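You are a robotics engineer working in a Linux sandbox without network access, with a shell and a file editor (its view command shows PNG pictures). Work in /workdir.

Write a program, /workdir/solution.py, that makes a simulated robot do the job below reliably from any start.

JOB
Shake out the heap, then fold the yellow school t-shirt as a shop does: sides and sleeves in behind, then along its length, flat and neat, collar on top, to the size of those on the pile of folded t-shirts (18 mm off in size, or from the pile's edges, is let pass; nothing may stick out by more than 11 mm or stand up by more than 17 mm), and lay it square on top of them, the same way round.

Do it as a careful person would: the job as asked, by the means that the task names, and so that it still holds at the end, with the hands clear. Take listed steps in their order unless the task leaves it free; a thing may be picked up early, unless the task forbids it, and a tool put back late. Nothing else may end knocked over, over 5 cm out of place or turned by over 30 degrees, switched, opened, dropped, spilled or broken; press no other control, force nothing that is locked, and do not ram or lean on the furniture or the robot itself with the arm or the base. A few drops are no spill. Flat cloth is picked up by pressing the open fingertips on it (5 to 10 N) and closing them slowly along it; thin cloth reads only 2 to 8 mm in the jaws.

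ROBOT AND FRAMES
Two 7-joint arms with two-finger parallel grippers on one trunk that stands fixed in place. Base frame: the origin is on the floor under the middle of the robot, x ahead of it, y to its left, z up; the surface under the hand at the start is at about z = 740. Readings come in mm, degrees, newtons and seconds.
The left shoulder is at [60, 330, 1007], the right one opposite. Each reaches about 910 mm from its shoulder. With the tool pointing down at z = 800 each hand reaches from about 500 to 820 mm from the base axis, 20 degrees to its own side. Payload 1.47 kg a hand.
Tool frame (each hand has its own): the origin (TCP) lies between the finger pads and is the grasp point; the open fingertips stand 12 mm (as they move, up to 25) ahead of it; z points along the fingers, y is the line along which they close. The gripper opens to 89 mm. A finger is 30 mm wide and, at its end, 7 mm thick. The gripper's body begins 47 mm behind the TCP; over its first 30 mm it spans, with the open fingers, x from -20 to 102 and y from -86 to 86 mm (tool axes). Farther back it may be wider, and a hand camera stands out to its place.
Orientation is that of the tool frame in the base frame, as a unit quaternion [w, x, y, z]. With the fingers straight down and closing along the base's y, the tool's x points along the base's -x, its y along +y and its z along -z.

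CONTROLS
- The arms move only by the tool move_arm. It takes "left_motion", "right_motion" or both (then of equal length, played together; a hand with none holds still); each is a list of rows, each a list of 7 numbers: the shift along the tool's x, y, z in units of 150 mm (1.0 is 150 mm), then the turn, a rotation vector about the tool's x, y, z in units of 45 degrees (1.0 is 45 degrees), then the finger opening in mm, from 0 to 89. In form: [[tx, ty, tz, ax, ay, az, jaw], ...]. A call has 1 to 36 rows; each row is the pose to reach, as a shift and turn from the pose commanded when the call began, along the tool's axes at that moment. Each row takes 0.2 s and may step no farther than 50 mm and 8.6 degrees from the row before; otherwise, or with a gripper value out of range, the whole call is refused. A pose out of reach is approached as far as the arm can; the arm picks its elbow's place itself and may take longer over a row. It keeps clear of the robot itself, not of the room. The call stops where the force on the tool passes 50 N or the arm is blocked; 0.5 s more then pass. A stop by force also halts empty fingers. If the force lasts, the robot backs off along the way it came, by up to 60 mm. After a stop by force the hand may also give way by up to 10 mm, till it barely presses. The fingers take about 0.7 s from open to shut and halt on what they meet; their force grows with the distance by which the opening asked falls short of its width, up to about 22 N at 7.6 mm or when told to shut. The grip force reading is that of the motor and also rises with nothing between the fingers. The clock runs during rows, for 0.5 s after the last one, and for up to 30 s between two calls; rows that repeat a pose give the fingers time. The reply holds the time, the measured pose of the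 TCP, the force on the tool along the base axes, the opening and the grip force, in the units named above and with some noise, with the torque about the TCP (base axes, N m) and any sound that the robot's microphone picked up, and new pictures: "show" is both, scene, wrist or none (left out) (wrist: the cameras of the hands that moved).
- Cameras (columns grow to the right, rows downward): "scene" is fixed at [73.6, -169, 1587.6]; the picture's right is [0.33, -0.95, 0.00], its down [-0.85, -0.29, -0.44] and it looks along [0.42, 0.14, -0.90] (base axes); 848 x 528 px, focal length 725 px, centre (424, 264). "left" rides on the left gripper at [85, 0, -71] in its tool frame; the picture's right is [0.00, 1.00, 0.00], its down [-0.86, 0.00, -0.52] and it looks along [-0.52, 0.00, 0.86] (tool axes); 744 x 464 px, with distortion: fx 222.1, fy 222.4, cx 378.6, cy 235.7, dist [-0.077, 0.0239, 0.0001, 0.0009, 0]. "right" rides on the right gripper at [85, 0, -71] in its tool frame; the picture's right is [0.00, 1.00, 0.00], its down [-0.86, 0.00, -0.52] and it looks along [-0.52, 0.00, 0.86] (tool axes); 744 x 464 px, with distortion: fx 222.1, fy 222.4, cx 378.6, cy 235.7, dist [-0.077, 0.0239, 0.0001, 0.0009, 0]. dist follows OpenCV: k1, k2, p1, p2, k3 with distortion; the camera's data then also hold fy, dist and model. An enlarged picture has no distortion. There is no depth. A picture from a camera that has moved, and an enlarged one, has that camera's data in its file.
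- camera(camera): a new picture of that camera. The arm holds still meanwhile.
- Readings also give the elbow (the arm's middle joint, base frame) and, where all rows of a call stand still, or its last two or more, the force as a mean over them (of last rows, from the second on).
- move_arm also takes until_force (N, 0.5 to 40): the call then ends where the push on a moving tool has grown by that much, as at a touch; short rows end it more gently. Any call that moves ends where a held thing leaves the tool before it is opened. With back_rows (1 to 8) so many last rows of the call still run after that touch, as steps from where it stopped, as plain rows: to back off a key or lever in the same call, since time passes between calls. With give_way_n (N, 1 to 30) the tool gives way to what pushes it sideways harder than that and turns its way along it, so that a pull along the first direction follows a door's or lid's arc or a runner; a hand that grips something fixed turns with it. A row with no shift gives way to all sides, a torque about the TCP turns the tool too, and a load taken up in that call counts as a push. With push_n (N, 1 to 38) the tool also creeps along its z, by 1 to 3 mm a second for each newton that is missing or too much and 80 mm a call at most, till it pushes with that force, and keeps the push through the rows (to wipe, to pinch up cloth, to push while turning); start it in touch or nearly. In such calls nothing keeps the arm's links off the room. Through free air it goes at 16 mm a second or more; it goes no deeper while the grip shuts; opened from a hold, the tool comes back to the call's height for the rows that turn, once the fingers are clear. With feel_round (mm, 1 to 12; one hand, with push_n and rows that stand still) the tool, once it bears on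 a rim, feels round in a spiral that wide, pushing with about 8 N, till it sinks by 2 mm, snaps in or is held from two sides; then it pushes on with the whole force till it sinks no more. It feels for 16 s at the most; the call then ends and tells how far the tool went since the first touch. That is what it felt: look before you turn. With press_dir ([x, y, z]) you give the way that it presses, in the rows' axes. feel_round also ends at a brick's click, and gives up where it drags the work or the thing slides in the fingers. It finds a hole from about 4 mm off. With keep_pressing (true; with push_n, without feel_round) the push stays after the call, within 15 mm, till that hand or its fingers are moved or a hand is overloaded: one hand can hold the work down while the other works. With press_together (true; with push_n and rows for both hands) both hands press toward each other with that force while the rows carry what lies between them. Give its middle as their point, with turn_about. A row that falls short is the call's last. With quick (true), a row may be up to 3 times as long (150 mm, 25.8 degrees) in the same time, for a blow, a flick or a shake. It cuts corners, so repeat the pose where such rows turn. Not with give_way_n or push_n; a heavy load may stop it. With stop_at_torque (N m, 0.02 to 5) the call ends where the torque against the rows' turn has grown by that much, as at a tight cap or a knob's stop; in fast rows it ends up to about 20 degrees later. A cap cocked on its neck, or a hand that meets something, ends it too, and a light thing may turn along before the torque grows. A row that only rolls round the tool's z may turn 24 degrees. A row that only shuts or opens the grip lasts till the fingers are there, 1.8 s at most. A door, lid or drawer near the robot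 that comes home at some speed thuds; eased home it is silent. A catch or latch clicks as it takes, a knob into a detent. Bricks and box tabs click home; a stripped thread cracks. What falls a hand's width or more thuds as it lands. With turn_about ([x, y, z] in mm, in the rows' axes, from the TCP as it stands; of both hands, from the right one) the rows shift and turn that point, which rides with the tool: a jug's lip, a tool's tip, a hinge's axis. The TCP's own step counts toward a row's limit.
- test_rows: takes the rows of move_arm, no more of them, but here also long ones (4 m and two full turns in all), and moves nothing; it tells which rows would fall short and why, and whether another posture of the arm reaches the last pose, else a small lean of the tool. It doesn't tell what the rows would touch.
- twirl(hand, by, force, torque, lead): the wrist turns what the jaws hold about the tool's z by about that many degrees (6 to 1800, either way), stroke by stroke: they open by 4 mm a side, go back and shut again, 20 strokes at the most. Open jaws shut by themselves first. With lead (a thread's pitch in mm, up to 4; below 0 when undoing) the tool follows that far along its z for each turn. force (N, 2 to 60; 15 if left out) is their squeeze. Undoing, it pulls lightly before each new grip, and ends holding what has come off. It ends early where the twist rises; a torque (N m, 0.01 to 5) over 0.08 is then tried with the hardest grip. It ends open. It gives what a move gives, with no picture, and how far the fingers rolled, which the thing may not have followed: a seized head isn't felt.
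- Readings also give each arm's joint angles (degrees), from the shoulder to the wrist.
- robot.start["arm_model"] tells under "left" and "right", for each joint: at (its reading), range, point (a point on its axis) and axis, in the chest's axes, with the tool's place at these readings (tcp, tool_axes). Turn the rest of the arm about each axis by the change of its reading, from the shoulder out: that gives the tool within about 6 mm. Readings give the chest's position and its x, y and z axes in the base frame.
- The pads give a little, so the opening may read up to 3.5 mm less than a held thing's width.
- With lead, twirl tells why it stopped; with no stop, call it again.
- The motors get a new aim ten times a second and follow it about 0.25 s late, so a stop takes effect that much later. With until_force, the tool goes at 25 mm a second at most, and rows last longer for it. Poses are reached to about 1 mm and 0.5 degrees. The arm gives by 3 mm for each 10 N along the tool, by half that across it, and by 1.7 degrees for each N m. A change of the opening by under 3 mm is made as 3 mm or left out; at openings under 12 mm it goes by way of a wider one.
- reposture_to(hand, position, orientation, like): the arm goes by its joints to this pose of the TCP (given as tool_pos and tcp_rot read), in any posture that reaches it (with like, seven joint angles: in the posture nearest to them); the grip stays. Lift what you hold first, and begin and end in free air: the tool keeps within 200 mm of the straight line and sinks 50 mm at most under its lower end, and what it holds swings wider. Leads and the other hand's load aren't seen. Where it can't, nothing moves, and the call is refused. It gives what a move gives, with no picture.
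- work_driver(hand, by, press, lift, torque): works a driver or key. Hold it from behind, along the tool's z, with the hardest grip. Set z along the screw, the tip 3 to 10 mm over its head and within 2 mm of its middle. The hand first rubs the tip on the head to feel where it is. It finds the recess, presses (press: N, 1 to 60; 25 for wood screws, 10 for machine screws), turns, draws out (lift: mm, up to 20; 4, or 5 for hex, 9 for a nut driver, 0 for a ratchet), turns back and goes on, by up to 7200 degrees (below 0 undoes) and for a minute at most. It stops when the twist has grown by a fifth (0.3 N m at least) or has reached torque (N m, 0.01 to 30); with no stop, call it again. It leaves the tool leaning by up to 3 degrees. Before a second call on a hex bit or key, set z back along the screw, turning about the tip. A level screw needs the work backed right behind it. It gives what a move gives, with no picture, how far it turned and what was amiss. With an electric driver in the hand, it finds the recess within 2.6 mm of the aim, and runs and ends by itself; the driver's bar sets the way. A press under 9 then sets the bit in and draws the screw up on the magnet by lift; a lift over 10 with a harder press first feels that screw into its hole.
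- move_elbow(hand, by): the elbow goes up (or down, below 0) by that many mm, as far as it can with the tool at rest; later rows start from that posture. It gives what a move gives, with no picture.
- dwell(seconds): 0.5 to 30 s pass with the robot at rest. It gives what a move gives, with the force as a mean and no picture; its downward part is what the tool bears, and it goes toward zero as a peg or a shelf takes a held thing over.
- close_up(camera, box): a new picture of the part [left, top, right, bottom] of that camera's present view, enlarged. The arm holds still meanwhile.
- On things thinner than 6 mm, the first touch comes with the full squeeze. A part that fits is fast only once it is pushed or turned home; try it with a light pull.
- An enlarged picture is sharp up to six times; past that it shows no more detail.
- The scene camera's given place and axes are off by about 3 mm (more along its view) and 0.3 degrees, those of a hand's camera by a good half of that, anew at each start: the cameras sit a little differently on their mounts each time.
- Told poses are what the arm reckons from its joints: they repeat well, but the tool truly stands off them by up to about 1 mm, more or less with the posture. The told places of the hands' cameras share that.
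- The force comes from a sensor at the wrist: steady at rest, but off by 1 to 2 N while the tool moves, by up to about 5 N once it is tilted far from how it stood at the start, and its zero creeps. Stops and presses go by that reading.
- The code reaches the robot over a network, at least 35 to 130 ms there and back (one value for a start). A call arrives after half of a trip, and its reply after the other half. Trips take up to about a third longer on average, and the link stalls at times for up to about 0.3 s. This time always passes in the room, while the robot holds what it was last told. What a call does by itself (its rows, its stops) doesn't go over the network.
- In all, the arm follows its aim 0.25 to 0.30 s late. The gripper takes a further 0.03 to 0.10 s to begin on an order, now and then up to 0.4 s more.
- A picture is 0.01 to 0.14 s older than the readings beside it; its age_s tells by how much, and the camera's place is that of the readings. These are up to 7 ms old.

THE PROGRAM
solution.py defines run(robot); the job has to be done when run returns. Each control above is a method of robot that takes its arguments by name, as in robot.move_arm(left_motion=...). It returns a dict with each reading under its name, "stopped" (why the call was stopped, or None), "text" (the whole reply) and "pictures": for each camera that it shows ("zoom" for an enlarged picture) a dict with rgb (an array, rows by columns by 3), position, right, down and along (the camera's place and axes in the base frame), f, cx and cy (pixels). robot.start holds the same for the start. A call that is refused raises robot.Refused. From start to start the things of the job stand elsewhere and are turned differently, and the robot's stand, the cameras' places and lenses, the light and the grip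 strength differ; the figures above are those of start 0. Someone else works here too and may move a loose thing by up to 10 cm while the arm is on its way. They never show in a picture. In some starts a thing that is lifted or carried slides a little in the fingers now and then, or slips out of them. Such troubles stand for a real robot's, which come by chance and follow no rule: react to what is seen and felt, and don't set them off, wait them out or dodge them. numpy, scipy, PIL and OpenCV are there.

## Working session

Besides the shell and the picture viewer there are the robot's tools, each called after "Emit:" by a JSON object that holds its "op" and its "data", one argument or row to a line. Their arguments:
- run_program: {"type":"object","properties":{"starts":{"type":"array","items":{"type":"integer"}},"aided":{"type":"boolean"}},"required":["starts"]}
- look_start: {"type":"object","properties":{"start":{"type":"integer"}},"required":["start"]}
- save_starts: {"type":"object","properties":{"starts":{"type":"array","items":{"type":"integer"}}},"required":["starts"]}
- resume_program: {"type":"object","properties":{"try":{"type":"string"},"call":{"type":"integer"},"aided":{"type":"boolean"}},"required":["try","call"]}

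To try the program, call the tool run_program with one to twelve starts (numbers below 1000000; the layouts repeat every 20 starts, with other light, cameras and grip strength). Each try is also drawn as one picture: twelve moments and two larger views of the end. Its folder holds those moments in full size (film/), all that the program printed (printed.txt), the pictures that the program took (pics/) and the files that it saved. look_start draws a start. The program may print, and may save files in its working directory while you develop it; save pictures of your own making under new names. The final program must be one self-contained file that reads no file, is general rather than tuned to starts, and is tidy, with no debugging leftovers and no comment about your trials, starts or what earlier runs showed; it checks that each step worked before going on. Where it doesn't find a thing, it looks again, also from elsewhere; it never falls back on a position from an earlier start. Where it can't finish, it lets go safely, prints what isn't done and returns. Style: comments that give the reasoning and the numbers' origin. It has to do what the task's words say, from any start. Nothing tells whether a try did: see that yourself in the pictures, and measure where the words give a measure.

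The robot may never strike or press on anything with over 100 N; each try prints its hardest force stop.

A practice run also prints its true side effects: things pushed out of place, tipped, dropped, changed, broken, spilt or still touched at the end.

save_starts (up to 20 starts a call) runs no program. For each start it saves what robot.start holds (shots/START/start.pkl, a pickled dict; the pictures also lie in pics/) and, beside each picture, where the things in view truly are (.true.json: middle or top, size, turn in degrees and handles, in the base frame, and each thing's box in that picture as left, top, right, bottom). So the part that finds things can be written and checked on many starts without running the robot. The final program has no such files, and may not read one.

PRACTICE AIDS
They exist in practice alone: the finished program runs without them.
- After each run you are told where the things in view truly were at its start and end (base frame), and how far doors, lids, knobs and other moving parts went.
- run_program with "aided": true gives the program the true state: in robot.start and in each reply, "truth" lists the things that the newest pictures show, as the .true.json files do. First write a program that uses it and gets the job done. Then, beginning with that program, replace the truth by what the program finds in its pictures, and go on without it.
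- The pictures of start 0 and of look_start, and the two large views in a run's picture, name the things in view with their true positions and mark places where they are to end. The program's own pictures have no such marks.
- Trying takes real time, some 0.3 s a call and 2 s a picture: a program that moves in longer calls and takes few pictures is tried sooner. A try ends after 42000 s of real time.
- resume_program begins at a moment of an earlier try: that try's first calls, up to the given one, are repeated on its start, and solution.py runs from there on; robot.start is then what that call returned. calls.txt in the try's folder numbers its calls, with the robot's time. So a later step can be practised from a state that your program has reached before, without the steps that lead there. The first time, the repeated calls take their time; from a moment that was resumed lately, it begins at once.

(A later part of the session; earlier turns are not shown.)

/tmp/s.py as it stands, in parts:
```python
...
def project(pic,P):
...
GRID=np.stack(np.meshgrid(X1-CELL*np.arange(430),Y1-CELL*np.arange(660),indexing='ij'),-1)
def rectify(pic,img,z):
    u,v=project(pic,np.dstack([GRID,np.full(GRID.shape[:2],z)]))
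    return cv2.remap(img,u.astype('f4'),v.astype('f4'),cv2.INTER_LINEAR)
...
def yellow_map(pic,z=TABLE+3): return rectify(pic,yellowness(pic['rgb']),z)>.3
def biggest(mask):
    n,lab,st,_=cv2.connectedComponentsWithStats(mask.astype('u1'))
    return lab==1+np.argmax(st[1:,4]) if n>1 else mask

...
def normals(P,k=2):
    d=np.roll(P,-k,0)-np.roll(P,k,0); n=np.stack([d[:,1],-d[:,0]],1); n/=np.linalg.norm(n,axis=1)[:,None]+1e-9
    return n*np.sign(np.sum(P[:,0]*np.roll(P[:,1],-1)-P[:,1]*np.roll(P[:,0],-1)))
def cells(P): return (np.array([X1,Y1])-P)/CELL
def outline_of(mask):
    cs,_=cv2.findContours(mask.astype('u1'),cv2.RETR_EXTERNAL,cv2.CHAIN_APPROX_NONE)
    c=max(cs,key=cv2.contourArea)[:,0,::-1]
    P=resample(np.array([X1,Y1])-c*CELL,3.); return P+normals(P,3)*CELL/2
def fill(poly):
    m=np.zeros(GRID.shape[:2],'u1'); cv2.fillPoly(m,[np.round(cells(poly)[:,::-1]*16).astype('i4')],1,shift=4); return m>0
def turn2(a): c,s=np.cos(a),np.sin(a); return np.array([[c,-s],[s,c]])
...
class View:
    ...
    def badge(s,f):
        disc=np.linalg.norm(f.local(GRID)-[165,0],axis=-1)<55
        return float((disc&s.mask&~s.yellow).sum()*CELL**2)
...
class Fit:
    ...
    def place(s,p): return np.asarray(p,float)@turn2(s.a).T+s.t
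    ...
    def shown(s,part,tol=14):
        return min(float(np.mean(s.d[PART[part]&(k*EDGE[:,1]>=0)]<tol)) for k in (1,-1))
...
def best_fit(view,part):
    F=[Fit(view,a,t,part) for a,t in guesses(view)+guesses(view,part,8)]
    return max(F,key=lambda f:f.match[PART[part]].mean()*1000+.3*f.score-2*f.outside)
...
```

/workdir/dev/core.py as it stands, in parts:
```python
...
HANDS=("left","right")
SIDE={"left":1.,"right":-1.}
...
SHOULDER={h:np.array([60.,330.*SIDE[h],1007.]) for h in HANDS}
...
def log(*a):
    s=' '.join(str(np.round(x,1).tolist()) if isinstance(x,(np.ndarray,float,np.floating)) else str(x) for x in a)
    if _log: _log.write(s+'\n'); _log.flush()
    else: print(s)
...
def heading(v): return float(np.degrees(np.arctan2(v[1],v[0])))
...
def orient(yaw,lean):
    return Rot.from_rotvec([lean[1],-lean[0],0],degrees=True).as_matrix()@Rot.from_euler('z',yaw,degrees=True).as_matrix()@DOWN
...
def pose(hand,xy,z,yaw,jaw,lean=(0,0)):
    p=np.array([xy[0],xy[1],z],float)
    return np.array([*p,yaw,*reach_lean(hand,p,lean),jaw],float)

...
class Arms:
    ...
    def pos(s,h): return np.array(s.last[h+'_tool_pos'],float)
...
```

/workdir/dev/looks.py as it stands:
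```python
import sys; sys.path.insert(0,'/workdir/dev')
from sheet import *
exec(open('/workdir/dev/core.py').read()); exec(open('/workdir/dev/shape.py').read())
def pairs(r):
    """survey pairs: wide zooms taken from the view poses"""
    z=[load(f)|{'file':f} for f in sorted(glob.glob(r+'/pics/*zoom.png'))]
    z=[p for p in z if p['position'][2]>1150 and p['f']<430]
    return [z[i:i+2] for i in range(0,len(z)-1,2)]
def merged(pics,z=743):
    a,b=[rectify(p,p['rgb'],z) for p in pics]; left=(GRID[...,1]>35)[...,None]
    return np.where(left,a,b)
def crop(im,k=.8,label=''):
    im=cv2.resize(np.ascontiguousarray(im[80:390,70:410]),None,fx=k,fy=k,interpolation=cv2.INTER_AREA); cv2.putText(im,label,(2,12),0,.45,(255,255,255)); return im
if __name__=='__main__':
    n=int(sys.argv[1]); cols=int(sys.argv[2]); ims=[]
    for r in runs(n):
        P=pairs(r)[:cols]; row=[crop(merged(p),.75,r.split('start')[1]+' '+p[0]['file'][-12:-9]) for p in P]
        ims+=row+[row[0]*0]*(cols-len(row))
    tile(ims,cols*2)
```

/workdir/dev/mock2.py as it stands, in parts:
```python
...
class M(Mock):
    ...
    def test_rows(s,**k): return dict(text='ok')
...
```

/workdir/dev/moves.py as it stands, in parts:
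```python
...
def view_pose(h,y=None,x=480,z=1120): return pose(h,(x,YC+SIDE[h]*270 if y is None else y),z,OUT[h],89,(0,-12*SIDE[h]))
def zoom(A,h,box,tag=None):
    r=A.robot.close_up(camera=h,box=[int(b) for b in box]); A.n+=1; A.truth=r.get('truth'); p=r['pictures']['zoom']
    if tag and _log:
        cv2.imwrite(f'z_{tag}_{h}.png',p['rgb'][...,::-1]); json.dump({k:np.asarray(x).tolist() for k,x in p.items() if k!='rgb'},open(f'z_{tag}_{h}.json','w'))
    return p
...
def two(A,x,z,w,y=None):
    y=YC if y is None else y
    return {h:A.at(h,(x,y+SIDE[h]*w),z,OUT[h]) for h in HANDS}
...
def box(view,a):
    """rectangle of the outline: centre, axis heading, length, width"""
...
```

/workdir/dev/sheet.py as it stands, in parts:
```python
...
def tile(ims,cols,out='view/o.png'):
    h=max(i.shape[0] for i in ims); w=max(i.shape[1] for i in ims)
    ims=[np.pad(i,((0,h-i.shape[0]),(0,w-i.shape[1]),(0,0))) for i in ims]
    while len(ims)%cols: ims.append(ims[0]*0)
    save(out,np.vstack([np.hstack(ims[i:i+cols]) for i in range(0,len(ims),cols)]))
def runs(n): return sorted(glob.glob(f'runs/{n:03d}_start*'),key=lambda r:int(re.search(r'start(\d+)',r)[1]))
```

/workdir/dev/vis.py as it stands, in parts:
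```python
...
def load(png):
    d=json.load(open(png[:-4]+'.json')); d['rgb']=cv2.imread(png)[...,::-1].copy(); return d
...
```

View /workdir/view/o.png

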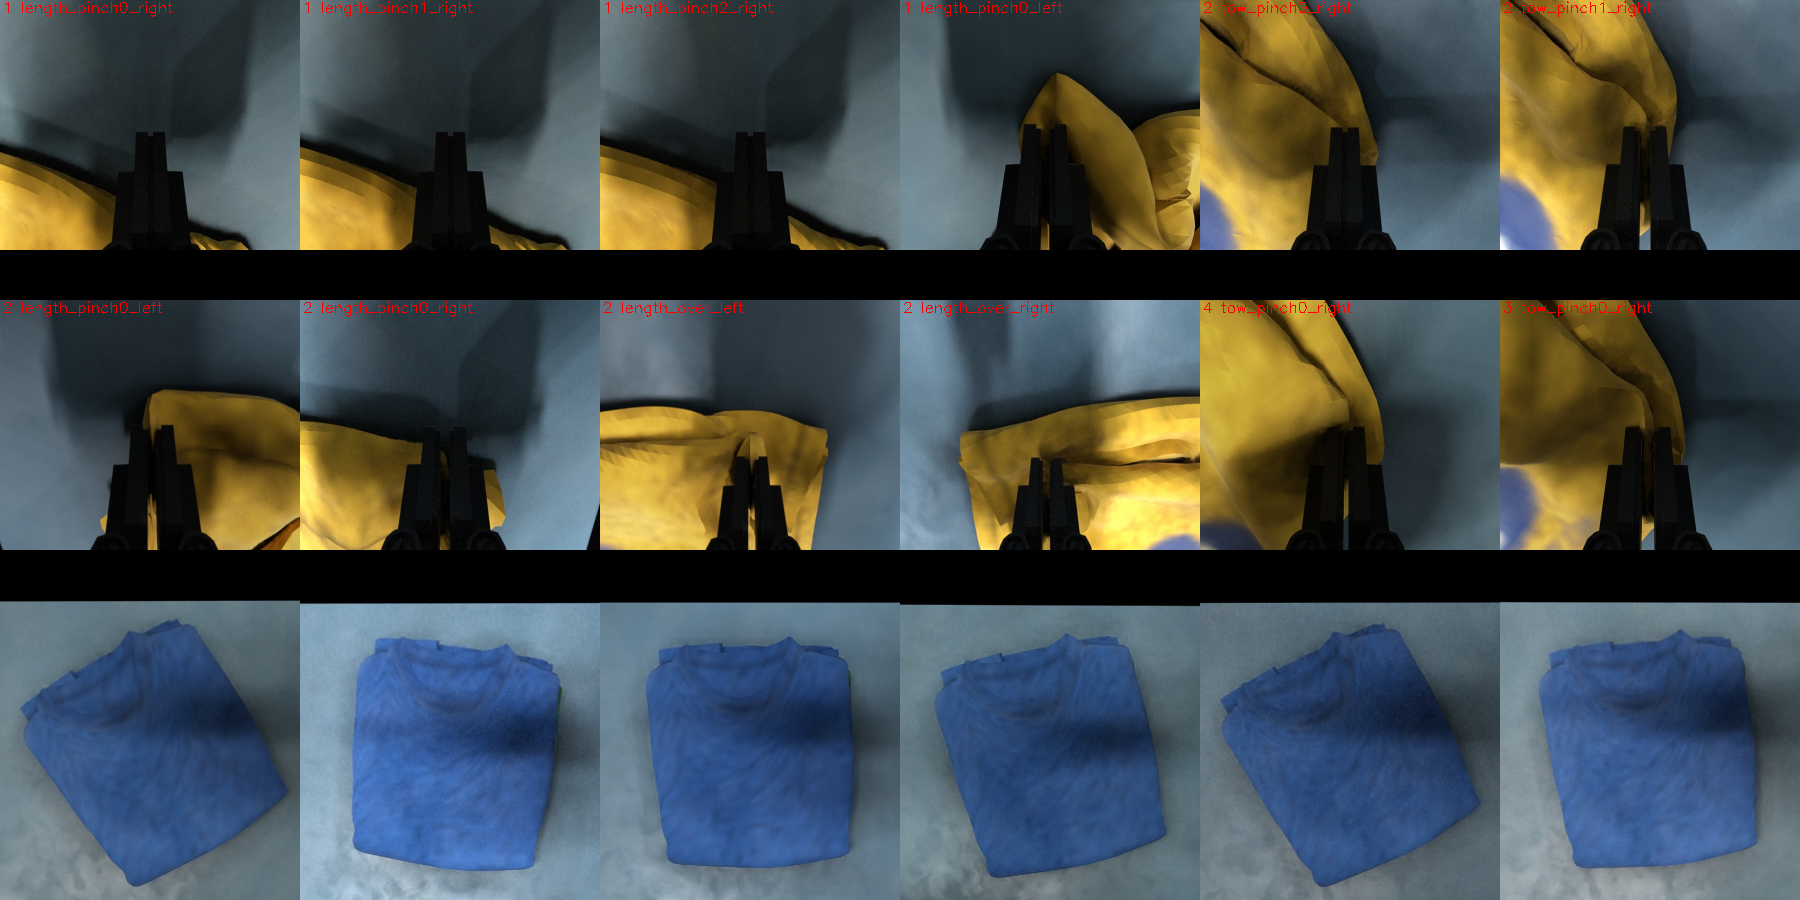

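```bash
cd /workdir; grep -H "out of reach\|short by\|sound" runs/009_start*/log.txt runs/008_start*/log.txt runs/005_start*/log.txt | cut -c1-260 | head -20; grep -B4 -A1 "SNAP hems" runs/009_start6/log.txt | cut -c1-220; python3 - <<'E'
import pickle
for st in range(12):
    s=pickle.load(open(f'shots/{st}/start.pkl','rb')); print(st,s['left_joint angles'],s['right_joint angles'],s['chest position'])
E
```

```text
runs/009_start0/log.txt:  #31 rows 15q t 97.2 dt 3.6 real 15 gap 241  right hand out of reach, approached as far as the arm can: row 4 (row 4: joint 1 at its end (1 is at the shoulder); short by 86.0 mm and 10.0 degrees)
runs/009_start0/log.txt:  #34 rows 27q t 98.7 dt 1.5 real 7 gap 221  right hand out of reach, approached as far as the arm can: row 1 (row 1: joint 1 at its end (1 is at the shoulder); short by 21.0 mm and 2.0 degrees)
runs/009_start0/log.txt:  #35 rows 9q t 99.8 dt 1.1 real 6 gap 250  right hand out of reach, approached as far as the arm can: row 2 (row 2: joint 1 at its end (1 is at the shoulder); short by 27.0 mm and 1.0 degrees)
runs/009_start0/log.txt:  #41 rows 14q t 115.0 dt 1.9 real 95 gap 259  right hand out of reach, approached as far as the arm can: row 3 (row 3: joint 1 at its end (1 is at the shoulder); short by 9.0 mm and 0.0 degrees)
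runs/009_start6/log.txt:  #60 rows 10q t 126.5 dt 2.0 real 67 gap 340  right hand out of reach, approached as far as the arm can: row 5 (row 5: joint 1 at its end (1 is at the shoulder); short by 58.0 mm and 0.0 degrees)
      right [656.1, -40.2, 775.6, -180.1, 0.0, 0.0, 0.0] off [2.3, -0.5, 0.8] 0.3 open 2.4 F [-0.3, -0.3, 1.2]
  #60 rows 10q t 126.5 dt 2.0 real 67 gap 340  right hand out of reach, approached as far as the arm can: row 5 (row 5: joint 1 at its end (1 is at the shoulder); short by 58.0 mm and 0.0 degrees)
      left [480.0, 305.0, 1120.0, 270.0, 0.0, -12.0, 89.0] off [0.5, 95.0, 0.3] 0.5 open 88.7 F [0.0, 0.1, -0.3]
      right [480.0, -235.0, 1120.0, -270.0, 0.0, 12.0, 89.0] off [178.8, 232.8, -330.2] 90.1 open 34.3 F [-0.1, -0.1, 0.6]
SNAP hems n 62 own [[671.0, 78.0, 751.0], [680.0, -32.0, 755.0], [330.0, -162.0, 744.0], [326.0, 214.0, 741.0]] neck [244.0, 38.0, 742.0] open 0.7 top 771.0 mid [440.0, 32.0, 747.0]
FOLD sleeveleft [('left', [356.0, 210.0], [364.0, 22.0], 180)]
0 [40.4, -10.9, -12.9, 116.9, -2.5, 73.7, -151.6] [78.5, -35.4, -46.2, 124.6, -25.0, 82.4, -138.3] [-0.1, -0.1, 1007.1]
1 [52.6, -9.3, -22.9, 113.5, -3.7, 75.1, -149.0] [72.8, -49.1, -38.7, 123.8, -28.4, 97.2, -138.8] [0.1, -0.1, 1007.0]
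2 [33.0, -6.8, -3.8, 115.1, -0.5, 71.7, -150.7] [76.1, -40.6, -40.7, 117.8, -25.3, 94.8, -139.4] [-0.0, 0.0, 1006.9]
3 [42.2, -13.5, -4.1, 107.6, -0.9, 85.8, -141.7] [59.7, -34.0, -22.5, 120.3, -12.4, 91.7, -139.6] [-0.1, -0.0, 1007.0]
4 [52.8, -9.7, -23.1, 113.0, -4.0, 75.9, -149.1] [-64.8, -39.3, 48.3, 124.4, 28.3, 85.0, 153.5] [-0.0, -0.1, 1006.7]
5 [39.9, -12.6, -1.5, 109.8, -0.4, 82.8, -141.5] [75.1, -42.3, -40.6, 120.5, -26.1, 93.8, -139.3] [-0.1, 0.1, 1007.0]
6 [49.5, -15.1, -10.9, 108.4, -2.8, 86.5, -140.9] [84.7, -42.0, -47.5, 112.1, -29.8, 98.0, -139.0] [0.0, -0.1, 1007.2]
7 [6.2, 8.3, 24.5, 91.9, -3.5, 80.5, -149.0] [88.5, -45.3, -49.7, 110.5, -33.4, 100.5, -138.1] [-0.0, -0.2, 1007.0]
8 [51.6, -8.2, -22.0, 117.2, -3.2, 70.6, -149.2] [81.2, -31.5, -48.1, 122.5, -23.4, 80.7, -138.3] [-0.0, 0.0, 1006.9]
9 [29.1, -1.7, 3.6, 106.2, 0.1, 75.3, -147.4] [74.5, -42.8, -40.5, 121.4, -26.4, 93.3, -139.1] [0.0, -0.1, 1007.0]
10 [36.3, -9.6, 3.2, 104.5, 0.6, 85.0, -140.6] [-61.4, -28.9, 45.8, 119.7, 20.4, 81.9, 157.5] [-0.1, 0.1, 1007.0]
11 [49.4, -15.1, -10.7, 109.5, -2.8, 85.4, -140.7] [76.3, -40.3, -40.7, 116.7, -25.1, 95.5, -139.5] [0.0, -0.3, 1007.1]
```

```bash
cd /workdir
cat > dev/e7.py <<'E'
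def joints(A): return {h:[round(a) for a in A.last[h+'_joint angles']] for h in HANDS}
def reposture(A,h,q):
    x,y,z,w=Rot.from_matrix(orient(q[3],q[4:6])).as_quat(); az=heading(q[:2]-SHOULDER[h][:2])
    like=[-SIDE[h]*az,10,0,90,0,80,SIDE[h]*(q[3]-az)-180]
    A.last=A.robot.reposture_to(hand=h,position=[float(v) for v in q[:3]],orientation=[float(v) for v in (w,x,y,z)],like=[float(v) for v in like]); A.cmd[h]=np.r_[q[:6],A.cmd[h][6]]
    log('REPOSTURE',h,'t',A.last['clock'],'off',A.pos(h)-q[:3],joints(A),A.last['text'][:300].replace('\n',' | '))
def run(robot):
    A=Arms(robot)
    for h in HANDS: reposture(A,h,view_pose(h))
    def go(tag,*legs):
        A.go(*[g|{'step':140} for g in legs]); log('J',tag,joints(A),[np.round(A.last[h+'_elbow']).tolist() for h in HANDS])
    for h in HANDS: zoom(A,h,[170,0,590,265],'heap'); zoom(A,h,[0,0,744,464],'all')
    go('pile',{'right':pose('right',(450,-440),1100,-270,89),'left':pose('left',(420,-20),1100,270,89)})
    zoom(A,'right',[170,0,590,265],'pile'); zoom(A,'left',[220,0,540,235],'over')
    go('view',{h:view_pose(h) for h in HANDS})
    go('far',{'right':pose('right',(601,118),900,-215,50),'left':pose('left',(295,333),900,325,50)})
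    go('view',{h:view_pose(h) for h in HANDS})
    go('hang',{'right':view_pose('right',-480,480,1100)},{'left':pose('left',(440,-80),1380,250,0)})
    go('drag',{'left':pose('left',(440,-170),1250,250,0)},{'left':pose('left',(420,490),900,270,0),'right':view_pose('right',-150,430,1080)})
    go('two',two(A,470,1240,160))
    go('near',two(A,225,1232,160))
    go('laid',two(A,690,790,160))
    go('view',{h:view_pose(h) for h in HANDS})
    go('far2',two(A,770,1232,160))
    go('laid2',two(A,295,900,160))
    go('view',{h:view_pose(h) for h in HANDS})
    go('side',{'right':pose('right',(720,-10),800,-180,0),'left':view_pose('left',400)})
    go('view',{h:view_pose(h) for h in HANDS})
    for h in HANDS: reposture(A,h,view_pose(h))
    r=robot.test_rows(right_motion=[[0,0,0,0,0,0,50],[0,-4,0,0,0,0,50]]); log('TEST',list(r),r['text'])
    print(joints(A))
E
cat dev/core.py dev/shape.py dev/moves.py dev/e7.py > solution.py; python3 -c "import ast;ast.parse(open('solution.py').read())"
```

```text
(no output)
```

Emit:
{"op": "run_program", "data": {
  "starts": [20,21,22,23,24,27,29,30],
  "aided": true
}}

```text
start 20: the program ran to its end; ended at 45 s after 26 calls; force stops 0; side effects: none; picture: runs/010_start20/film.png
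truly, at the start (base frame, mm): yellow school t-shirt middle [419.0, -60.0, 775.0], its own corners (two of the hem, then the upper outer ends) [[338.0, -55.0, 742.0], [414.0, -37.0, 741.0], [436.0, -158.0, 741.0], [358.0, 13.0, 743.0]], the middle of its top edge [510.0, -113.0, 741.0], 17% lying open; folded blue t-shirt middle [505.0, -482.0, 771.0], turned -57.0 degrees; folded green t-shirt middle [513.0, -484.0, 750.0], turned -60.0 degrees
truly, at the end (base frame, mm): yellow school t-shirt middle [419.0, -60.0, 775.0], its own corners (two of the hem, then the upper outer ends) [[338.0, -55.0, 742.0], [414.0, -37.0, 741.0], [436.0, -158.0, 741.0], [358.0, 13.0, 743.0]], the middle of its top edge [510.0, -113.0, 741.0], 17% lying open; folded blue t-shirt middle [505.0, -482.0, 771.0], turned -57.0 degrees; folded green t-shirt middle [513.0, -484.0, 750.0], turned -60.0 degrees
{'left': [-3, -10, 0, 104, 12, 88, 86], 'right': [4, -10, 2, 104, 12, 85, 95]}

start 21: the program ran to its end; ended at 48 s after 26 calls; force stops 0; side effects: none; picture: runs/010_start21/film.png
truly, at the start (base frame, mm): yellow school t-shirt middle [420.0, -82.0, 777.0], its own corners (two of the hem, then the upper outer ends) [[432.0, -150.0, 742.0], [402.0, -105.0, 742.0], [410.0, 28.0, 741.0], [483.0, -96.0, 745.0]], the middle of its top edge [427.0, -48.0, 798.0], 16% lying open; folded blue t-shirt middle [400.0, -466.0, 771.0], turned -71.0 degrees; folded green t-shirt middle [407.0, -469.0, 750.0], turned -73.0 degrees
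truly, at the end (base frame, mm): yellow school t-shirt middle [420.0, -82.0, 777.0], its own corners (two of the hem, then the upper outer ends) [[432.0, -150.0, 742.0], [402.0, -105.0, 742.0], [410.0, 28.0, 741.0], [483.0, -96.0, 745.0]], the middle of its top edge [427.0, -48.0, 798.0], 16% lying open; folded blue t-shirt middle [400.0, -466.0, 771.0], turned -71.0 degrees; folded green t-shirt middle [407.0, -469.0, 750.0], turned -73.0 degrees
{'left': [-2, -10, -2, 104, 12, 88, 86], 'right': [5, -10, 1, 104, 12, 85, 95]}

start 22: the program ran to its end; ended at 46 s after 26 calls; force stops 0; side effects: none; picture: runs/010_start22/film.png
truly, at the start (base frame, mm): yellow school t-shirt middle [400.0, -58.0, 777.0], its own corners (two of the hem, then the upper outer ends) [[388.0, 10.0, 742.0], [418.0, -35.0, 742.0], [410.0, -168.0, 741.0], [337.0, -44.0, 745.0]], the middle of its top edge [393.0, -92.0, 798.0], 16% lying open; folded blue t-shirt middle [401.0, -440.0, 771.0], turned -95.0 degrees; folded green t-shirt middle [406.0, -446.0, 750.0], turned -98.0 degrees
truly, at the end (base frame, mm): yellow school t-shirt middle [400.0, -58.0, 777.0], its own corners (two of the hem, then the upper outer ends) [[388.0, 10.0, 742.0], [418.0, -35.0, 742.0], [410.0, -168.0, 741.0], [337.0, -44.0, 745.0]], the middle of its top edge [393.0, -92.0, 798.0], 16% lying open; folded blue t-shirt middle [401.0, -440.0, 771.0], turned -95.0 degrees; folded green t-shirt middle [406.0, -446.0, 750.0], turned -98.0 degrees
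{'left': [-3, -10, 0, 104, 12, 87, 86], 'right': [5, -10, 1, 104, 12, 85, 95]}

start 23: the program ran to its end; ended at 44 s after 26 calls; force stops 0; side effects: none; picture: runs/010_start23/film.png
truly, at the start (base frame, mm): yellow school t-shirt middle [401.0, -80.0, 775.0], its own corners (two of the hem, then the upper outer ends) [[482.0, -85.0, 742.0], [406.0, -103.0, 741.0], [384.0, 18.0, 741.0], [462.0, -153.0, 743.0]], the middle of its top edge [310.0, -27.0, 741.0], 17% lying open; folded blue t-shirt middle [472.0, -432.0, 771.0], turned -87.0 degrees; folded green t-shirt middle [478.0, -437.0, 750.0], turned -89.0 degrees
truly, at the end (base frame, mm): yellow school t-shirt middle [401.0, -80.0, 775.0], its own corners (two of the hem, then the upper outer ends) [[482.0, -85.0, 742.0], [406.0, -103.0, 741.0], [384.0, 18.0, 741.0], [462.0, -153.0, 743.0]], the middle of its top edge [310.0, -27.0, 741.0], 17% lying open; folded blue t-shirt middle [472.0, -432.0, 771.0], turned -87.0 degrees; folded green t-shirt middle [478.0, -437.0, 750.0], turned -89.0 degrees
{'left': [-3, -11, -1, 104, 12, 87, 86], 'right': [4, -10, 2, 104, 12, 85, 95]}

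start 24: the program ran to its end; ended at 45 s after 26 calls; force stops 0; side effects: none; picture: runs/010_start24/film.png
truly, at the start (base frame, mm): yellow school t-shirt middle [401.0, -80.0, 775.0], its own corners (two of the hem, then the upper outer ends) [[482.0, -85.0, 742.0], [406.0, -103.0, 741.0], [384.0, 18.0, 741.0], [462.0, -153.0, 743.0]], the middle of its top edge [310.0, -27.0, 741.0], 17% lying open; folded blue t-shirt middle [375.0, -449.0, 771.0], turned -75.0 degrees; folded green t-shirt middle [382.0, -452.0, 750.0], turned -78.0 degrees
truly, at the end (base frame, mm): yellow school t-shirt middle [401.0, -80.0, 775.0], its own corners (two of the hem, then the upper outer ends) [[482.0, -85.0, 742.0], [406.0, -103.0, 741.0], [384.0, 18.0, 741.0], [462.0, -153.0, 743.0]], the middle of its top edge [310.0, -27.0, 741.0], 17% lying open; folded blue t-shirt middle [375.0, -449.0, 771.0], turned -75.0 degrees; folded green t-shirt middle [382.0, -452.0, 750.0], turned -78.0 degrees
{'left': [-2, -10, -1, 104, 12, 88, 86], 'right': [5, -10, 1, 104, 12, 85, 95]}

start 27: the program ran to its end; ended at 45 s after 26 calls; force stops 0; side effects: none; picture: runs/010_start27/film.png
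truly, at the start (base frame, mm): yellow school t-shirt middle [420.0, -82.0, 777.0], its own corners (two of the hem, then the upper outer ends) [[432.0, -150.0, 742.0], [402.0, -105.0, 742.0], [410.0, 28.0, 741.0], [483.0, -96.0, 745.0]], the middle of its top edge [427.0, -48.0, 798.0], 16% lying open; folded blue t-shirt middle [515.0, -463.0, 771.0], turned -82.0 degrees; folded green t-shirt middle [522.0, -468.0, 750.0], turned -85.0 degrees
truly, at the end (base frame, mm): yellow school t-shirt middle [420.0, -82.0, 777.0], its own corners (two of the hem, then the upper outer ends) [[432.0, -150.0, 742.0], [402.0, -105.0, 742.0], [410.0, 28.0, 741.0], [483.0, -96.0, 745.0]], the middle of its top edge [427.0, -48.0, 798.0], 16% lying open; folded blue t-shirt middle [515.0, -463.0, 771.0], turned -82.0 degrees; folded green t-shirt middle [522.0, -468.0, 750.0], turned -85.0 degrees
{'left': [-3, -10, 0, 104, 12, 88, 86], 'right': [4, -10, 2, 104, 12, 85, 95]}

start 29: the program ran to its end; ended at 45 s after 26 calls; force stops 0; side effects: none; picture: runs/010_start29/film.png
truly, at the start (base frame, mm): yellow school t-shirt middle [420.0, -82.0, 777.0], its own corners (two of the hem, then the upper outer ends) [[432.0, -150.0, 742.0], [402.0, -105.0, 742.0], [410.0, 28.0, 741.0], [483.0, -96.0, 745.0]], the middle of its top edge [427.0, -48.0, 798.0], 16% lying open; folded blue t-shirt middle [431.0, -466.0, 771.0], turned -113.0 degrees; folded green t-shirt middle [434.0, -474.0, 750.0], turned -116.0 degrees
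truly, at the end (base frame, mm): yellow school t-shirt middle [420.0, -82.0, 777.0], its own corners (two of the hem, then the upper outer ends) [[432.0, -150.0, 742.0], [402.0, -105.0, 742.0], [410.0, 28.0, 741.0], [483.0, -96.0, 745.0]], the middle of its top edge [427.0, -48.0, 798.0], 16% lying open; folded blue t-shirt middle [431.0, -466.0, 771.0], turned -113.0 degrees; folded green t-shirt middle [434.0, -474.0, 750.0], turned -116.0 degrees
{'left': [-3, -10, -1, 104, 12, 88, 86], 'right': [5, -10, 1, 104, 12, 85, 95]}

start 30: the program ran to its end; ended at 44 s after 26 calls; force stops 0; side effects: none; picture: runs/010_start30/film.png
truly, at the start (base frame, mm): yellow school t-shirt middle [420.0, -82.0, 777.0], its own corners (two of the hem, then the upper outer ends) [[432.0, -150.0, 742.0], [402.0, -105.0, 742.0], [410.0, 28.0, 741.0], [483.0, -96.0, 745.0]], the middle of its top edge [427.0, -48.0, 798.0], 16% lying open; folded blue t-shirt middle [409.0, -531.0, 771.0], turned -101.0 degrees; folded green t-shirt middle [414.0, -537.0, 750.0], turned -104.0 degrees
truly, at the end (base frame, mm): yellow school t-shirt middle [420.0, -82.0, 777.0], its own corners (two of the hem, then the upper outer ends) [[432.0, -150.0, 742.0], [402.0, -105.0, 742.0], [410.0, 28.0, 741.0], [483.0, -96.0, 745.0]], the middle of its top edge [427.0, -48.0, 798.0], 16% lying open
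{'left': [-2, -10, -1, 104, 12, 88, 86], 'right': [5, -10, 1, 104, 12, 85, 95]}
```

```bash
cd /workdir; grep -E "^(REPO|J|TEST)|reach" runs/010_start20/log.txt | cut -c1-420; grep -h "^REPO" runs/010_start2[14]/log.txt | cut -c1-70; python3 - <<'E'
import sys; sys.path.insert(0,'dev')
from sheet import *
ims=[]
for r in runs(10):
    for t in ('pile_right','over_left'):
        im=cv2.imread(f'{r}/z_{t}.png')[...,::-1]; im=cv2.resize(im,(420,280),interpolation=cv2.INTER_AREA); ims.append(im)
tile(ims,4)
E
```

```text
REPOSTURE left t 5.4 off [-0.4, 0.0, 0.6] {'left': [2, -10, -5, 104, 11, 88, 87], 'right': [73, -47, -39, 123, -27, 96, -139]} clock: 5.4 | left_tool_pos: [479.6, 305.0, 1120.6] | left_tcp_rot: [0.071, 0.704, 0.703, -0.073] | left_contact_force: [-0.1, -0.6, 0.5] | left_torque: [0.1, -0.01, -0.01] | left_opening: 88.8 | left_grasp_force: 0.1 | left_joint angles: [2.1, -10.5, -4.8, 103.6, 10.9, 87.5, 86.8] | left_elbo
REPOSTURE right t 10.8 off [-0.2, 0.2, -0.2] {'left': [2, -10, -5, 104, 11, 88, 87], 'right': [10, -10, -4, 104, 11, 85, 96]} clock: 10.8 | left_tool_pos: [480.0, 304.8, 1120.5] | left_tcp_rot: [0.071, 0.704, 0.703, -0.073] | left_contact_force: [-0.2, 0.0, 0.8] | left_torque: [0.04, -0.02, 0.0] | left_opening: 88.8 | left_grasp_force: 0.1 | left_joint angles: [2.1, -10.4, -4.8, 103.5, 10.9, 87.5, 86.7] | left_elbow:
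J pile {'left': [17, 6, 29, 89, -3, 86, 136], 'right': [-3, -14, -11, 110, -2, 84, 77]} [[124.0, 284.0, 1294.0], [39.0, -338.0, 1304.0]]
J view {'left': [-4, -10, 1, 103, 12, 88, 86], 'right': [5, -10, 1, 104, 12, 85, 95]} [[60.0, 329.0, 1305.0], [58.0, -329.0, 1305.0]]
J far {'left': [-12, -48, 12, 166, 10, 62, 136], 'right': [32, 50, 15, 55, -12, 72, 80]} [[-117.0, 279.0, 1241.0], [273.0, -183.0, 1155.0]]
J view {'left': [-3, -10, 0, 104, 12, 87, 86], 'right': [3, -11, 2, 104, 12, 85, 94]} [[59.0, 330.0, 1305.0], [57.0, -328.0, 1305.0]]
J hang {'left': [20, 8, 33, 54, -7, 82, 120], 'right': [-10, -2, -15, 97, 10, 90, 64]} [[129.0, 275.0, 1291.0], [96.0, -350.0, 1302.0]]
J drag {'left': [-13, -10, -11, 139, -2, 50, 68], 'right': [6, -17, 12, 117, 15, 77, 104]} [[60.0, 341.0, 1304.0], [21.0, -323.0, 1302.0]]
J two {'left': [3, 1, 16, 69, 0, 110, 108], 'right': [10, 8, 20, 62, -3, 111, 119]} [[116.0, 313.0, 1299.0], [144.0, -297.0, 1291.0]]
J near {'left': [8, -42, 13, 105, 10, 115, 112], 'right': [16, -34, 18, 100, 11, 112, 125]} [[-97.0, 338.0, 1260.0], [-64.0, -348.0, 1277.0]]
J laid {'left': [4, 46, 12, 79, -10, 56, 108], 'right': [10, 50, 12, 72, -10, 59, 113]} [[306.0, 304.0, 1172.0], [312.0, -273.0, 1155.0]]
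J view {'left': [-15, -11, 10, 105, 14, 87, 84], 'right': [-8, -11, 12, 105, 14, 85, 94]} [[57.0, 320.0, 1304.0], [56.0, -318.0, 1304.0]]
J far2 {'left': [1, 27, 16, 55, -10, 59, 105], 'right': [6, 28, 16, 57, -11, 52, 110]} [[238.0, 312.0, 1245.0], [238.0, -295.0, 1243.0]]
J laid2 {'left': [9, -39, 21, 160, 15, 58, 107], 'right': [16, -29, 25, 154, 15, 54, 119]} [[-87.0, 334.0, 1266.0], [-43.0, -337.0, 1286.0]]
J view {'left': [-3, -11, 0, 104, 12, 87, 86], 'right': [4, -10, 2, 104, 12, 85, 95]} [[57.0, 330.0, 1305.0], [60.0, -328.0, 1305.0]]
J side {'left': [-8, -7, -8, 100, 11, 91, 74], 'right': [20, 61, 11, 53, -11, 59, 30]} [[74.0, 339.0, 1304.0], [321.0, -223.0, 1103.0]]
J view {'left': [-3, -10, 0, 104, 12, 88, 86], 'right': [4, -10, 2, 104, 12, 85, 95]} [[58.0, 330.0, 1305.0], [60.0, -329.0, 1305.0]]
REPOSTURE left t 43.6 off [-0.1, -0.7, 0.2] {'left': [-3, -10, 0, 104, 12, 88, 86], 'right': [4, -10, 2, 104, 12, 85, 95]} clock: 43.6 | left_tool_pos: [479.9, 304.3, 1120.2] | left_tcp_rot: [0.073, 0.703, 0.703, -0.073] | left_contact_force: [-0.4, -0.1, 1.1] | left_torque: [0.05, -0.05, 0.01] | left_opening: 88.4 | left_grasp_force: 0.0 | left_joint angles: [-3.0, -10.4, -0.3, 103.6, 11.8, 87.6, 86.1] | left_elbow:
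REPOSTURE right t 45.2 off [0.6, 0.6, -0.4] {'left': [-3, -10, 0, 104, 12, 88, 86], 'right': [4, -10, 2, 104, 12, 85, 95]} clock: 45.2 | left_tool_pos: [479.8, 304.2, 1120.2] | left_tcp_rot: [0.073, 0.703, 0.703, -0.073] | left_contact_force: [-0.5, -0.1, 1.1] | left_torque: [0.05, -0.06, 0.01] | left_opening: 88.4 | left_grasp_force: 0.2 | left_joint angles: [-3.0, -10.4, -0.3, 103.6, 11.8, 87.6, 86.1] | left_elbow:
TEST ['stopped', 'text', 'right hand would fall short', 'truth', 'pictures'] right hand would fall short: row 2 (row 2: the arm is stretched; short by 401.0 mm and 0.0 degrees; no clear posture reaches the last pose from here)
REPOSTURE left t 5.5 off [0.3, 0.0, -0.1] {'left': [-3, -10, -1, 104, 
REPOSTURE right t 11.0 off [0.2, 0.4, 0.0] {'left': [-3, -10, -1, 104,
REPOSTURE left t 46.5 off [-0.4, 0.2, -0.5] {'left': [-2, -10, -2, 104
REPOSTURE right t 48.2 off [0.4, 0.2, 0.4] {'left': [-2, -10, -2, 104,
REPOSTURE left t 5.2 off [0.1, -0.3, 0.0] {'left': [-1, -10, -2, 104, 
REPOSTURE right t 10.6 off [0.0, 0.4, 0.3] {'left': [-1, -10, -2, 104,
REPOSTURE left t 43.5 off [0.1, 0.1, 0.6] {'left': [-2, -10, -1, 104, 
REPOSTURE right t 45.0 off [0.0, 0.4, -0.3] {'left': [-2, -10, -1, 104
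```

View /workdir/view/o.png

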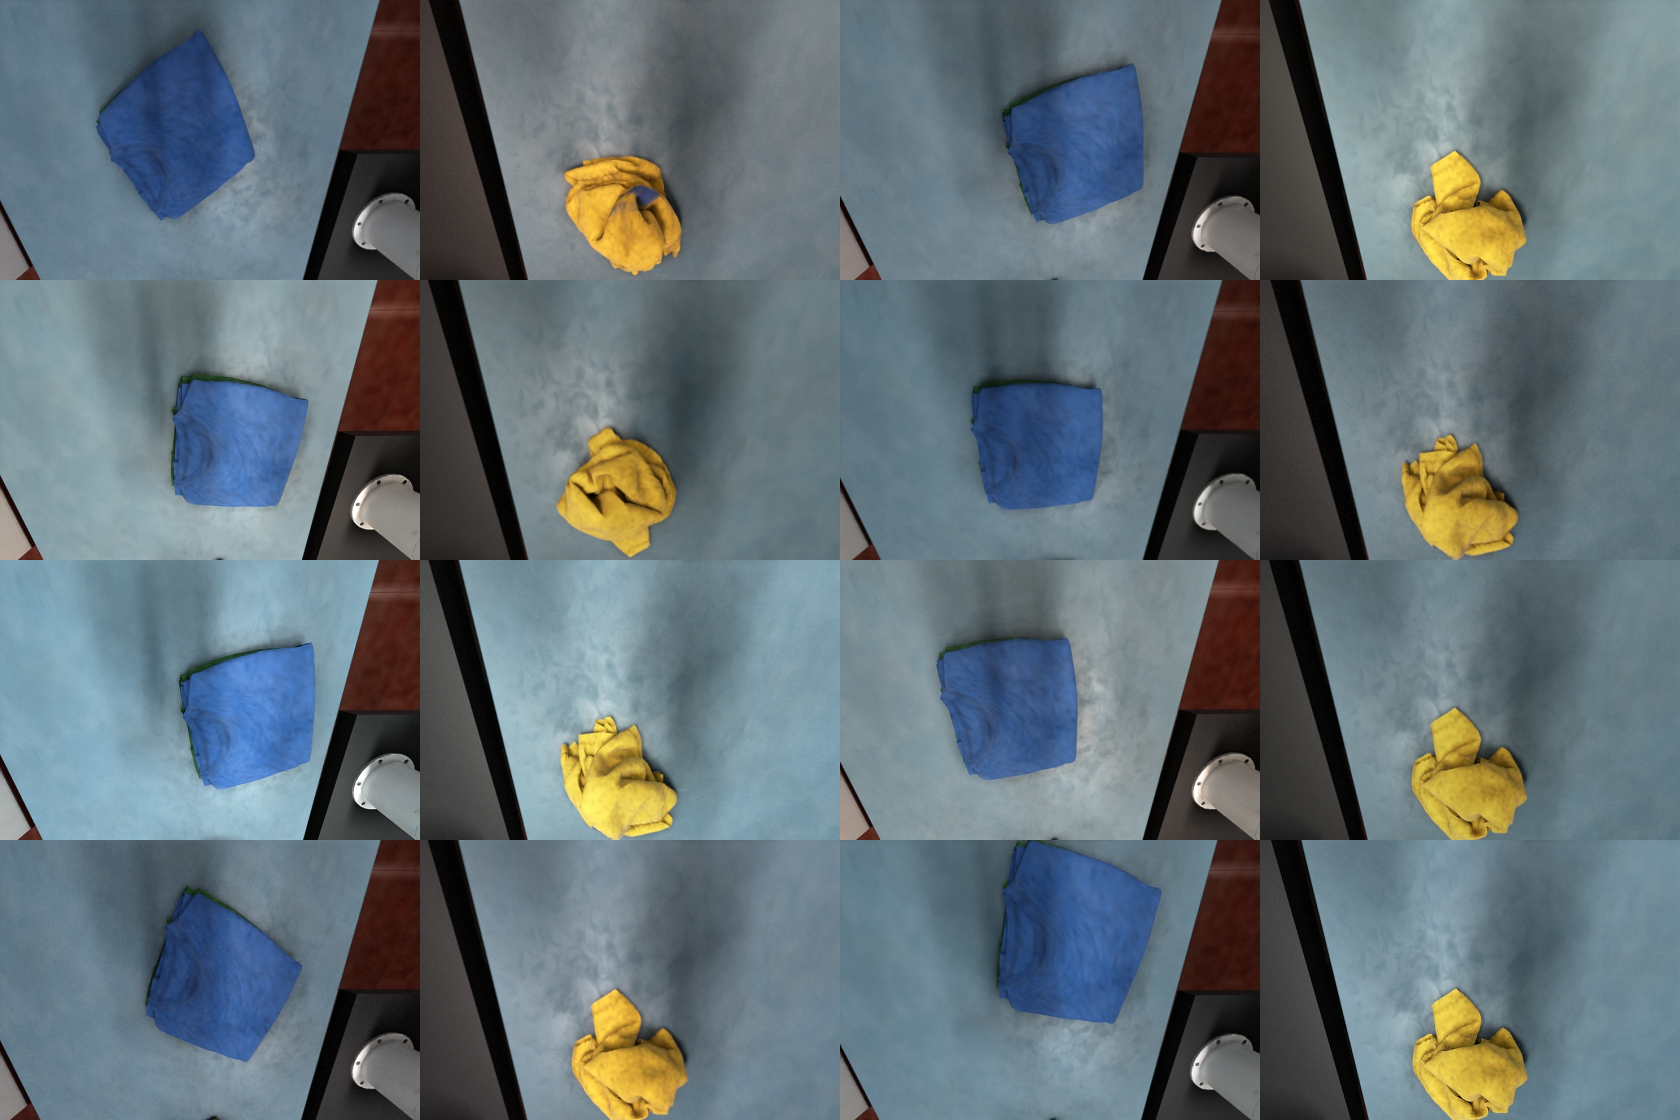

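```bash
cd /workdir
cat > dev/t_pile.py <<'E'
import sys; sys.path.insert(0,'/workdir/dev')
from looks import *
exec(open('dev/moves.py').read())
log=lambda *a:None
def chroma(rgb):
    g=np.log(cv2.GaussianBlur(rgb.astype('f4'),(0,0),.8)+8); return np.dstack([g[...,2]-g[...,1],g[...,0]-g[...,1]])
def find_pile(pic,z=772):
    seen=rectify(pic,np.ones(pic['rgb'].shape[:2],'f4'),z)>.99
    X,Y=GRID[...,0],GRID[...,1]; zone=seen&(X>235)&(X<820)&(Y>-740)&(Y<-150)
    C=rectify(pic,chroma(pic['rgb']),z); table=np.median(C[zone],0); d=np.linalg.norm(C-table,axis=2)
    blob=biggest(cv2.morphologyEx((zone&(d>.25)&~yellow_map(pic,z)).astype('u1'),cv2.MORPH_OPEN,np.ones((9,9))))
    top=np.median(C[blob],0); u=top-table; t=(C-table)@u/(u@u)
    mask=fill(outline_of(biggest(cv2.morphologyEx((zone&(t>.5)).astype('u1'),cv2.MORPH_OPEN,np.ones((2,2))))))
    class S: pass
    v=S(); v.P=GRID[mask]; P=outline_of(mask); v.rim=P,normals(P,3)
    a=cv2.minAreaRect(v.P.astype('f4'))[2]; c,a,l,w=box(v,a)
    g=np.log(rectify(pic,pic['rgb'].astype('f4').sum(2),z+8)+20); line=cv2.GaussianBlur(g,(0,0),4)-cv2.GaussianBlur(g,(0,0),1.2)
    sc=[]
    for k in range(4):
        L=(GRID-c)@turn2(np.radians(a+90*k)); m=(L[...,0]>30)&(L[...,0]<85)&(abs(L[...,1])<60); sc.append(float(np.sqrt(np.mean(line[m]**2))))
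    k=int(np.argmax(sc)); c,a,l,w=box(v,a+90*k); L=(v.rim[0]-c)@turn2(np.radians(a))
    return c,a,l,w,np.roll(sc,-k),np.linalg.norm(u),L.min(0),L.max(0)
for r in runs(10)+runs(3):
    f=r+'/z_pile_right.png' if '010' in r else r+'/pics/003_zoom.png'; s=int(r.split('start')[1])%20
    T=json.load(open(glob.glob(f'shots/{s}/**/*right.true.json',recursive=True)[0]))+json.load(open(glob.glob(f'shots/{s}/**/*scene.true.json',recursive=True)[0])); t=[x for x in T if 'blue' in x['name']]
    t=t[0] if t else dict(centre=[409,-531],yaw=-101)
    c,a,l,w,sc,u,lo,hi=find_pile(load(f)); pa=t['yaw']+90
    print(s,'off',((c-t['centre'][:2])@turn2(np.radians(pa))).round(1),'da',round((a-pa+180)%360-180,1),'size',round(l),round(w),(sc*1000).round(),round(u,2),lo.round(),hi.round())
E
python3 dev/t_pile.py
python3 - <<'E'
import sys; sys.path.insert(0,'dev')
from looks import *
ims=[]
for r in runs(10)[:4]:
    P=[load(f'{r}/z_heap_{h}.png') for h in HANDS]; v=View(P); c=v.P.mean(0); R=v.rim[0]; T=R[np.argmax(np.linalg.norm(R-c,axis=1))]
    a,b=[rectify(p,p['rgb'],743) for p in P]; im=np.where((GRID[...,1]>c[1])[...,None],a,b).copy()
    for p in R: im[tuple(cells(p).round().astype(int))]=255
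    cv2.circle(im,tuple(cells(T)[::-1].round().astype(int)),3,(255,0,0),-1); ims.append(cv2.resize(im[190:360,210:390],None,fx=2.5,fy=2.5)); print(c,T)
tile(ims,4)
E
```

```text
[416.12353286 -61.4278169 ] [ 518.92013861 -126.97442066]
[406.27137042 -74.90848786] [396.01531564  36.99572827]
[411.70176741 -63.2006535 ] [ 427.82209788 -178.96485303]
[403.83476272 -80.60777587] [ 508.17541253 -151.21397574]Traceback (most recent call last):
  File "/workdir/dev/t_pile.py", line 25, in <module>
    T=json.load(open(glob.glob(f'shots/{s}/**/*right.true.json',recursive=True)[0]))+json.load(open(glob.glob(f'shots/{s}/**/*scene.true.json',recursive=True)[0])); t=[x for x in T if 'blue' in x['name']]
      ~~~~~~~~~~~~~~~~~~~~~~~~~~~~~~~~~~~~~~~~~~~~~~~~~~~~~~~~~~~~~~~~~~~~~~~~~~~~~~^~~~~~~~~~~~~~~~~~~~~~~~~~~~~~~~~~~~~~~~~~~~~~~~~~~~~~~~~~~~~~~~~~~~~~~~~~~~~~~
TypeError: unsupported operand type(s) for +: 'dict' and 'dict'
```

View /workdir/view/o.png

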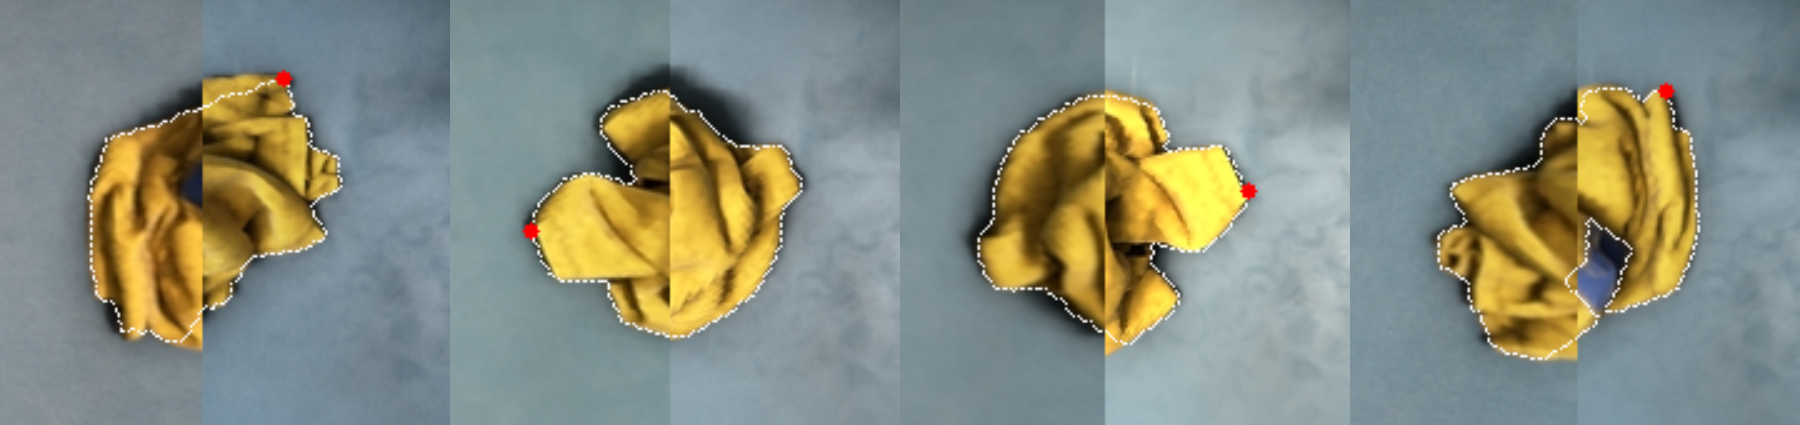

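```bash
cd /workdir; python3 - <<'E'
s=open('dev/t_pile.py').read()
s=s.replace("T=json.load(open(glob.glob(f'shots/{s}/**/*right.true.json',recursive=True)[0]))+json.load(open(glob.glob(f'shots/{s}/**/*scene.true.json',recursive=True)[0]))","T=sum((json.load(open(x))['things'] for x in glob.glob(f'shots/{s}/**/*.true.json',recursive=True)),[])")
open('dev/t_pile.py','w').write(s)
E
python3 dev/t_pile.py
cat > dev/t_face.py <<'E'
import sys; sys.path.insert(0,'/workdir/dev')
from looks import *
ims=[]; keep=[]
for n in (8,9):
  for r in runs(n):
    for P in pairs(r):
        try: v=View(P)
        except Exception: continue
        f=best_fit(v,'top'); s=f.shown('top')
        if s<.6: continue
        dn,vv=np.meshgrid(np.arange(-10,130,1.),np.arange(-100,100,1.),indexing='ij'); W=f.place(np.dstack([dn,vv]))
        p=min(P,key=lambda p:np.linalg.norm(np.array(p['position'][:2])-f.place((50,0))))
        row=[]
        for p in P:
            u,w=project(p,np.dstack([W,np.full(dn.shape,745.)])); row.append(cv2.remap(p['rgb'],u.astype('f4'),w.astype('f4'),cv2.INTER_LINEAR))
        keep.append((r,P[0]['file'],s,v.badge(f),row)); im=np.ascontiguousarray(max(row,key=lambda i:(i.max(2)>0).mean()))
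        cv2.putText(im,f"{len(keep)-1}: {r[5:]} {s:.2f} b{v.badge(f):.0f}",(2,134),0,.38,(255,0,0)); ims.append(im)
import pickle; pickle.dump(keep,open('/tmp/faces.pkl','wb'))
tile(ims,9)
E
python3 dev/t_face.py
```

```text
0 off [-3.6 -5.5] da -0.8 size 228 204 [31. 20. 25. 27.] 0.46 [-118. -105.] [118. 108.]
1 off [-5.2 -2.5] da -0.7 size 228 204 [32. 19. 22. 23.] 0.43 [-118. -105.] [118. 107.]
2 off [-1.8 -1.1] da -1.1 size 227 202 [31. 18. 22. 23.] 0.42 [-116. -104.] [117. 106.]
3 off [-4.5 -7.2] da -0.5 size 227 204 [31. 19. 22. 24.] 0.44 [-118. -105.] [119. 106.]
4 off [-4.4 -0.4] da -0.9 size 228 203 [29. 19. 22. 21.] 0.41 [-116. -105.] [117. 106.]
7 off [-4.8 -4.7] da -0.6 size 229 206 [31. 19. 24. 28.] 0.44 [-118. -105.] [120. 107.]
9 off [ 0.6 -7.9] da -1.2 size 229 204 [36. 20. 22. 22.] 0.44 [-118. -105.] [119. 107.]
10 off [-0.1 -2.3] da -0.2 size 230 205 [35. 19. 22. 21.] 0.44 [-119. -105.] [119. 108.]
0 off [-5.5 -4.8] da -92.4 size 203 226 [38. 33. 21. 25.] 0.44 [-110. -117.] [104. 119.]
1 off [-5.1 -2.8] da -91.5 size 205 227 [37. 30. 20. 24.] 0.42 [-109. -118.] [106. 121.]
2 off [-6.1 -6. ] da -91.9 size 202 225 [39. 32. 22. 24.] 0.43 [-108. -116.] [104. 120.]
3 off [-5.3 -5.4] da 0.1 size 226 204 [36. 20. 24. 34.] 0.44 [-117. -104.] [118. 106.]
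4 off [-8.1 -3.6] da -92.5 size 203 225 [37. 31. 21. 24.] 0.44 [-108. -116.] [104. 119.]
5 off [-4.6 -4.4] da -91.9 size 204 226 [39. 32. 21. 23.] 0.44 [-109. -117.] [105. 120.]
6 off [-4.8 -1. ] da 0.3 size 227 204 [35. 20. 24. 34.] 0.44 [-117. -104.] [118. 107.]
7 off [-2.6 -4.6] da -0.5 size 229 207 [37. 21. 23. 36.] 0.43 [-119. -106.] [119. 108.]
```

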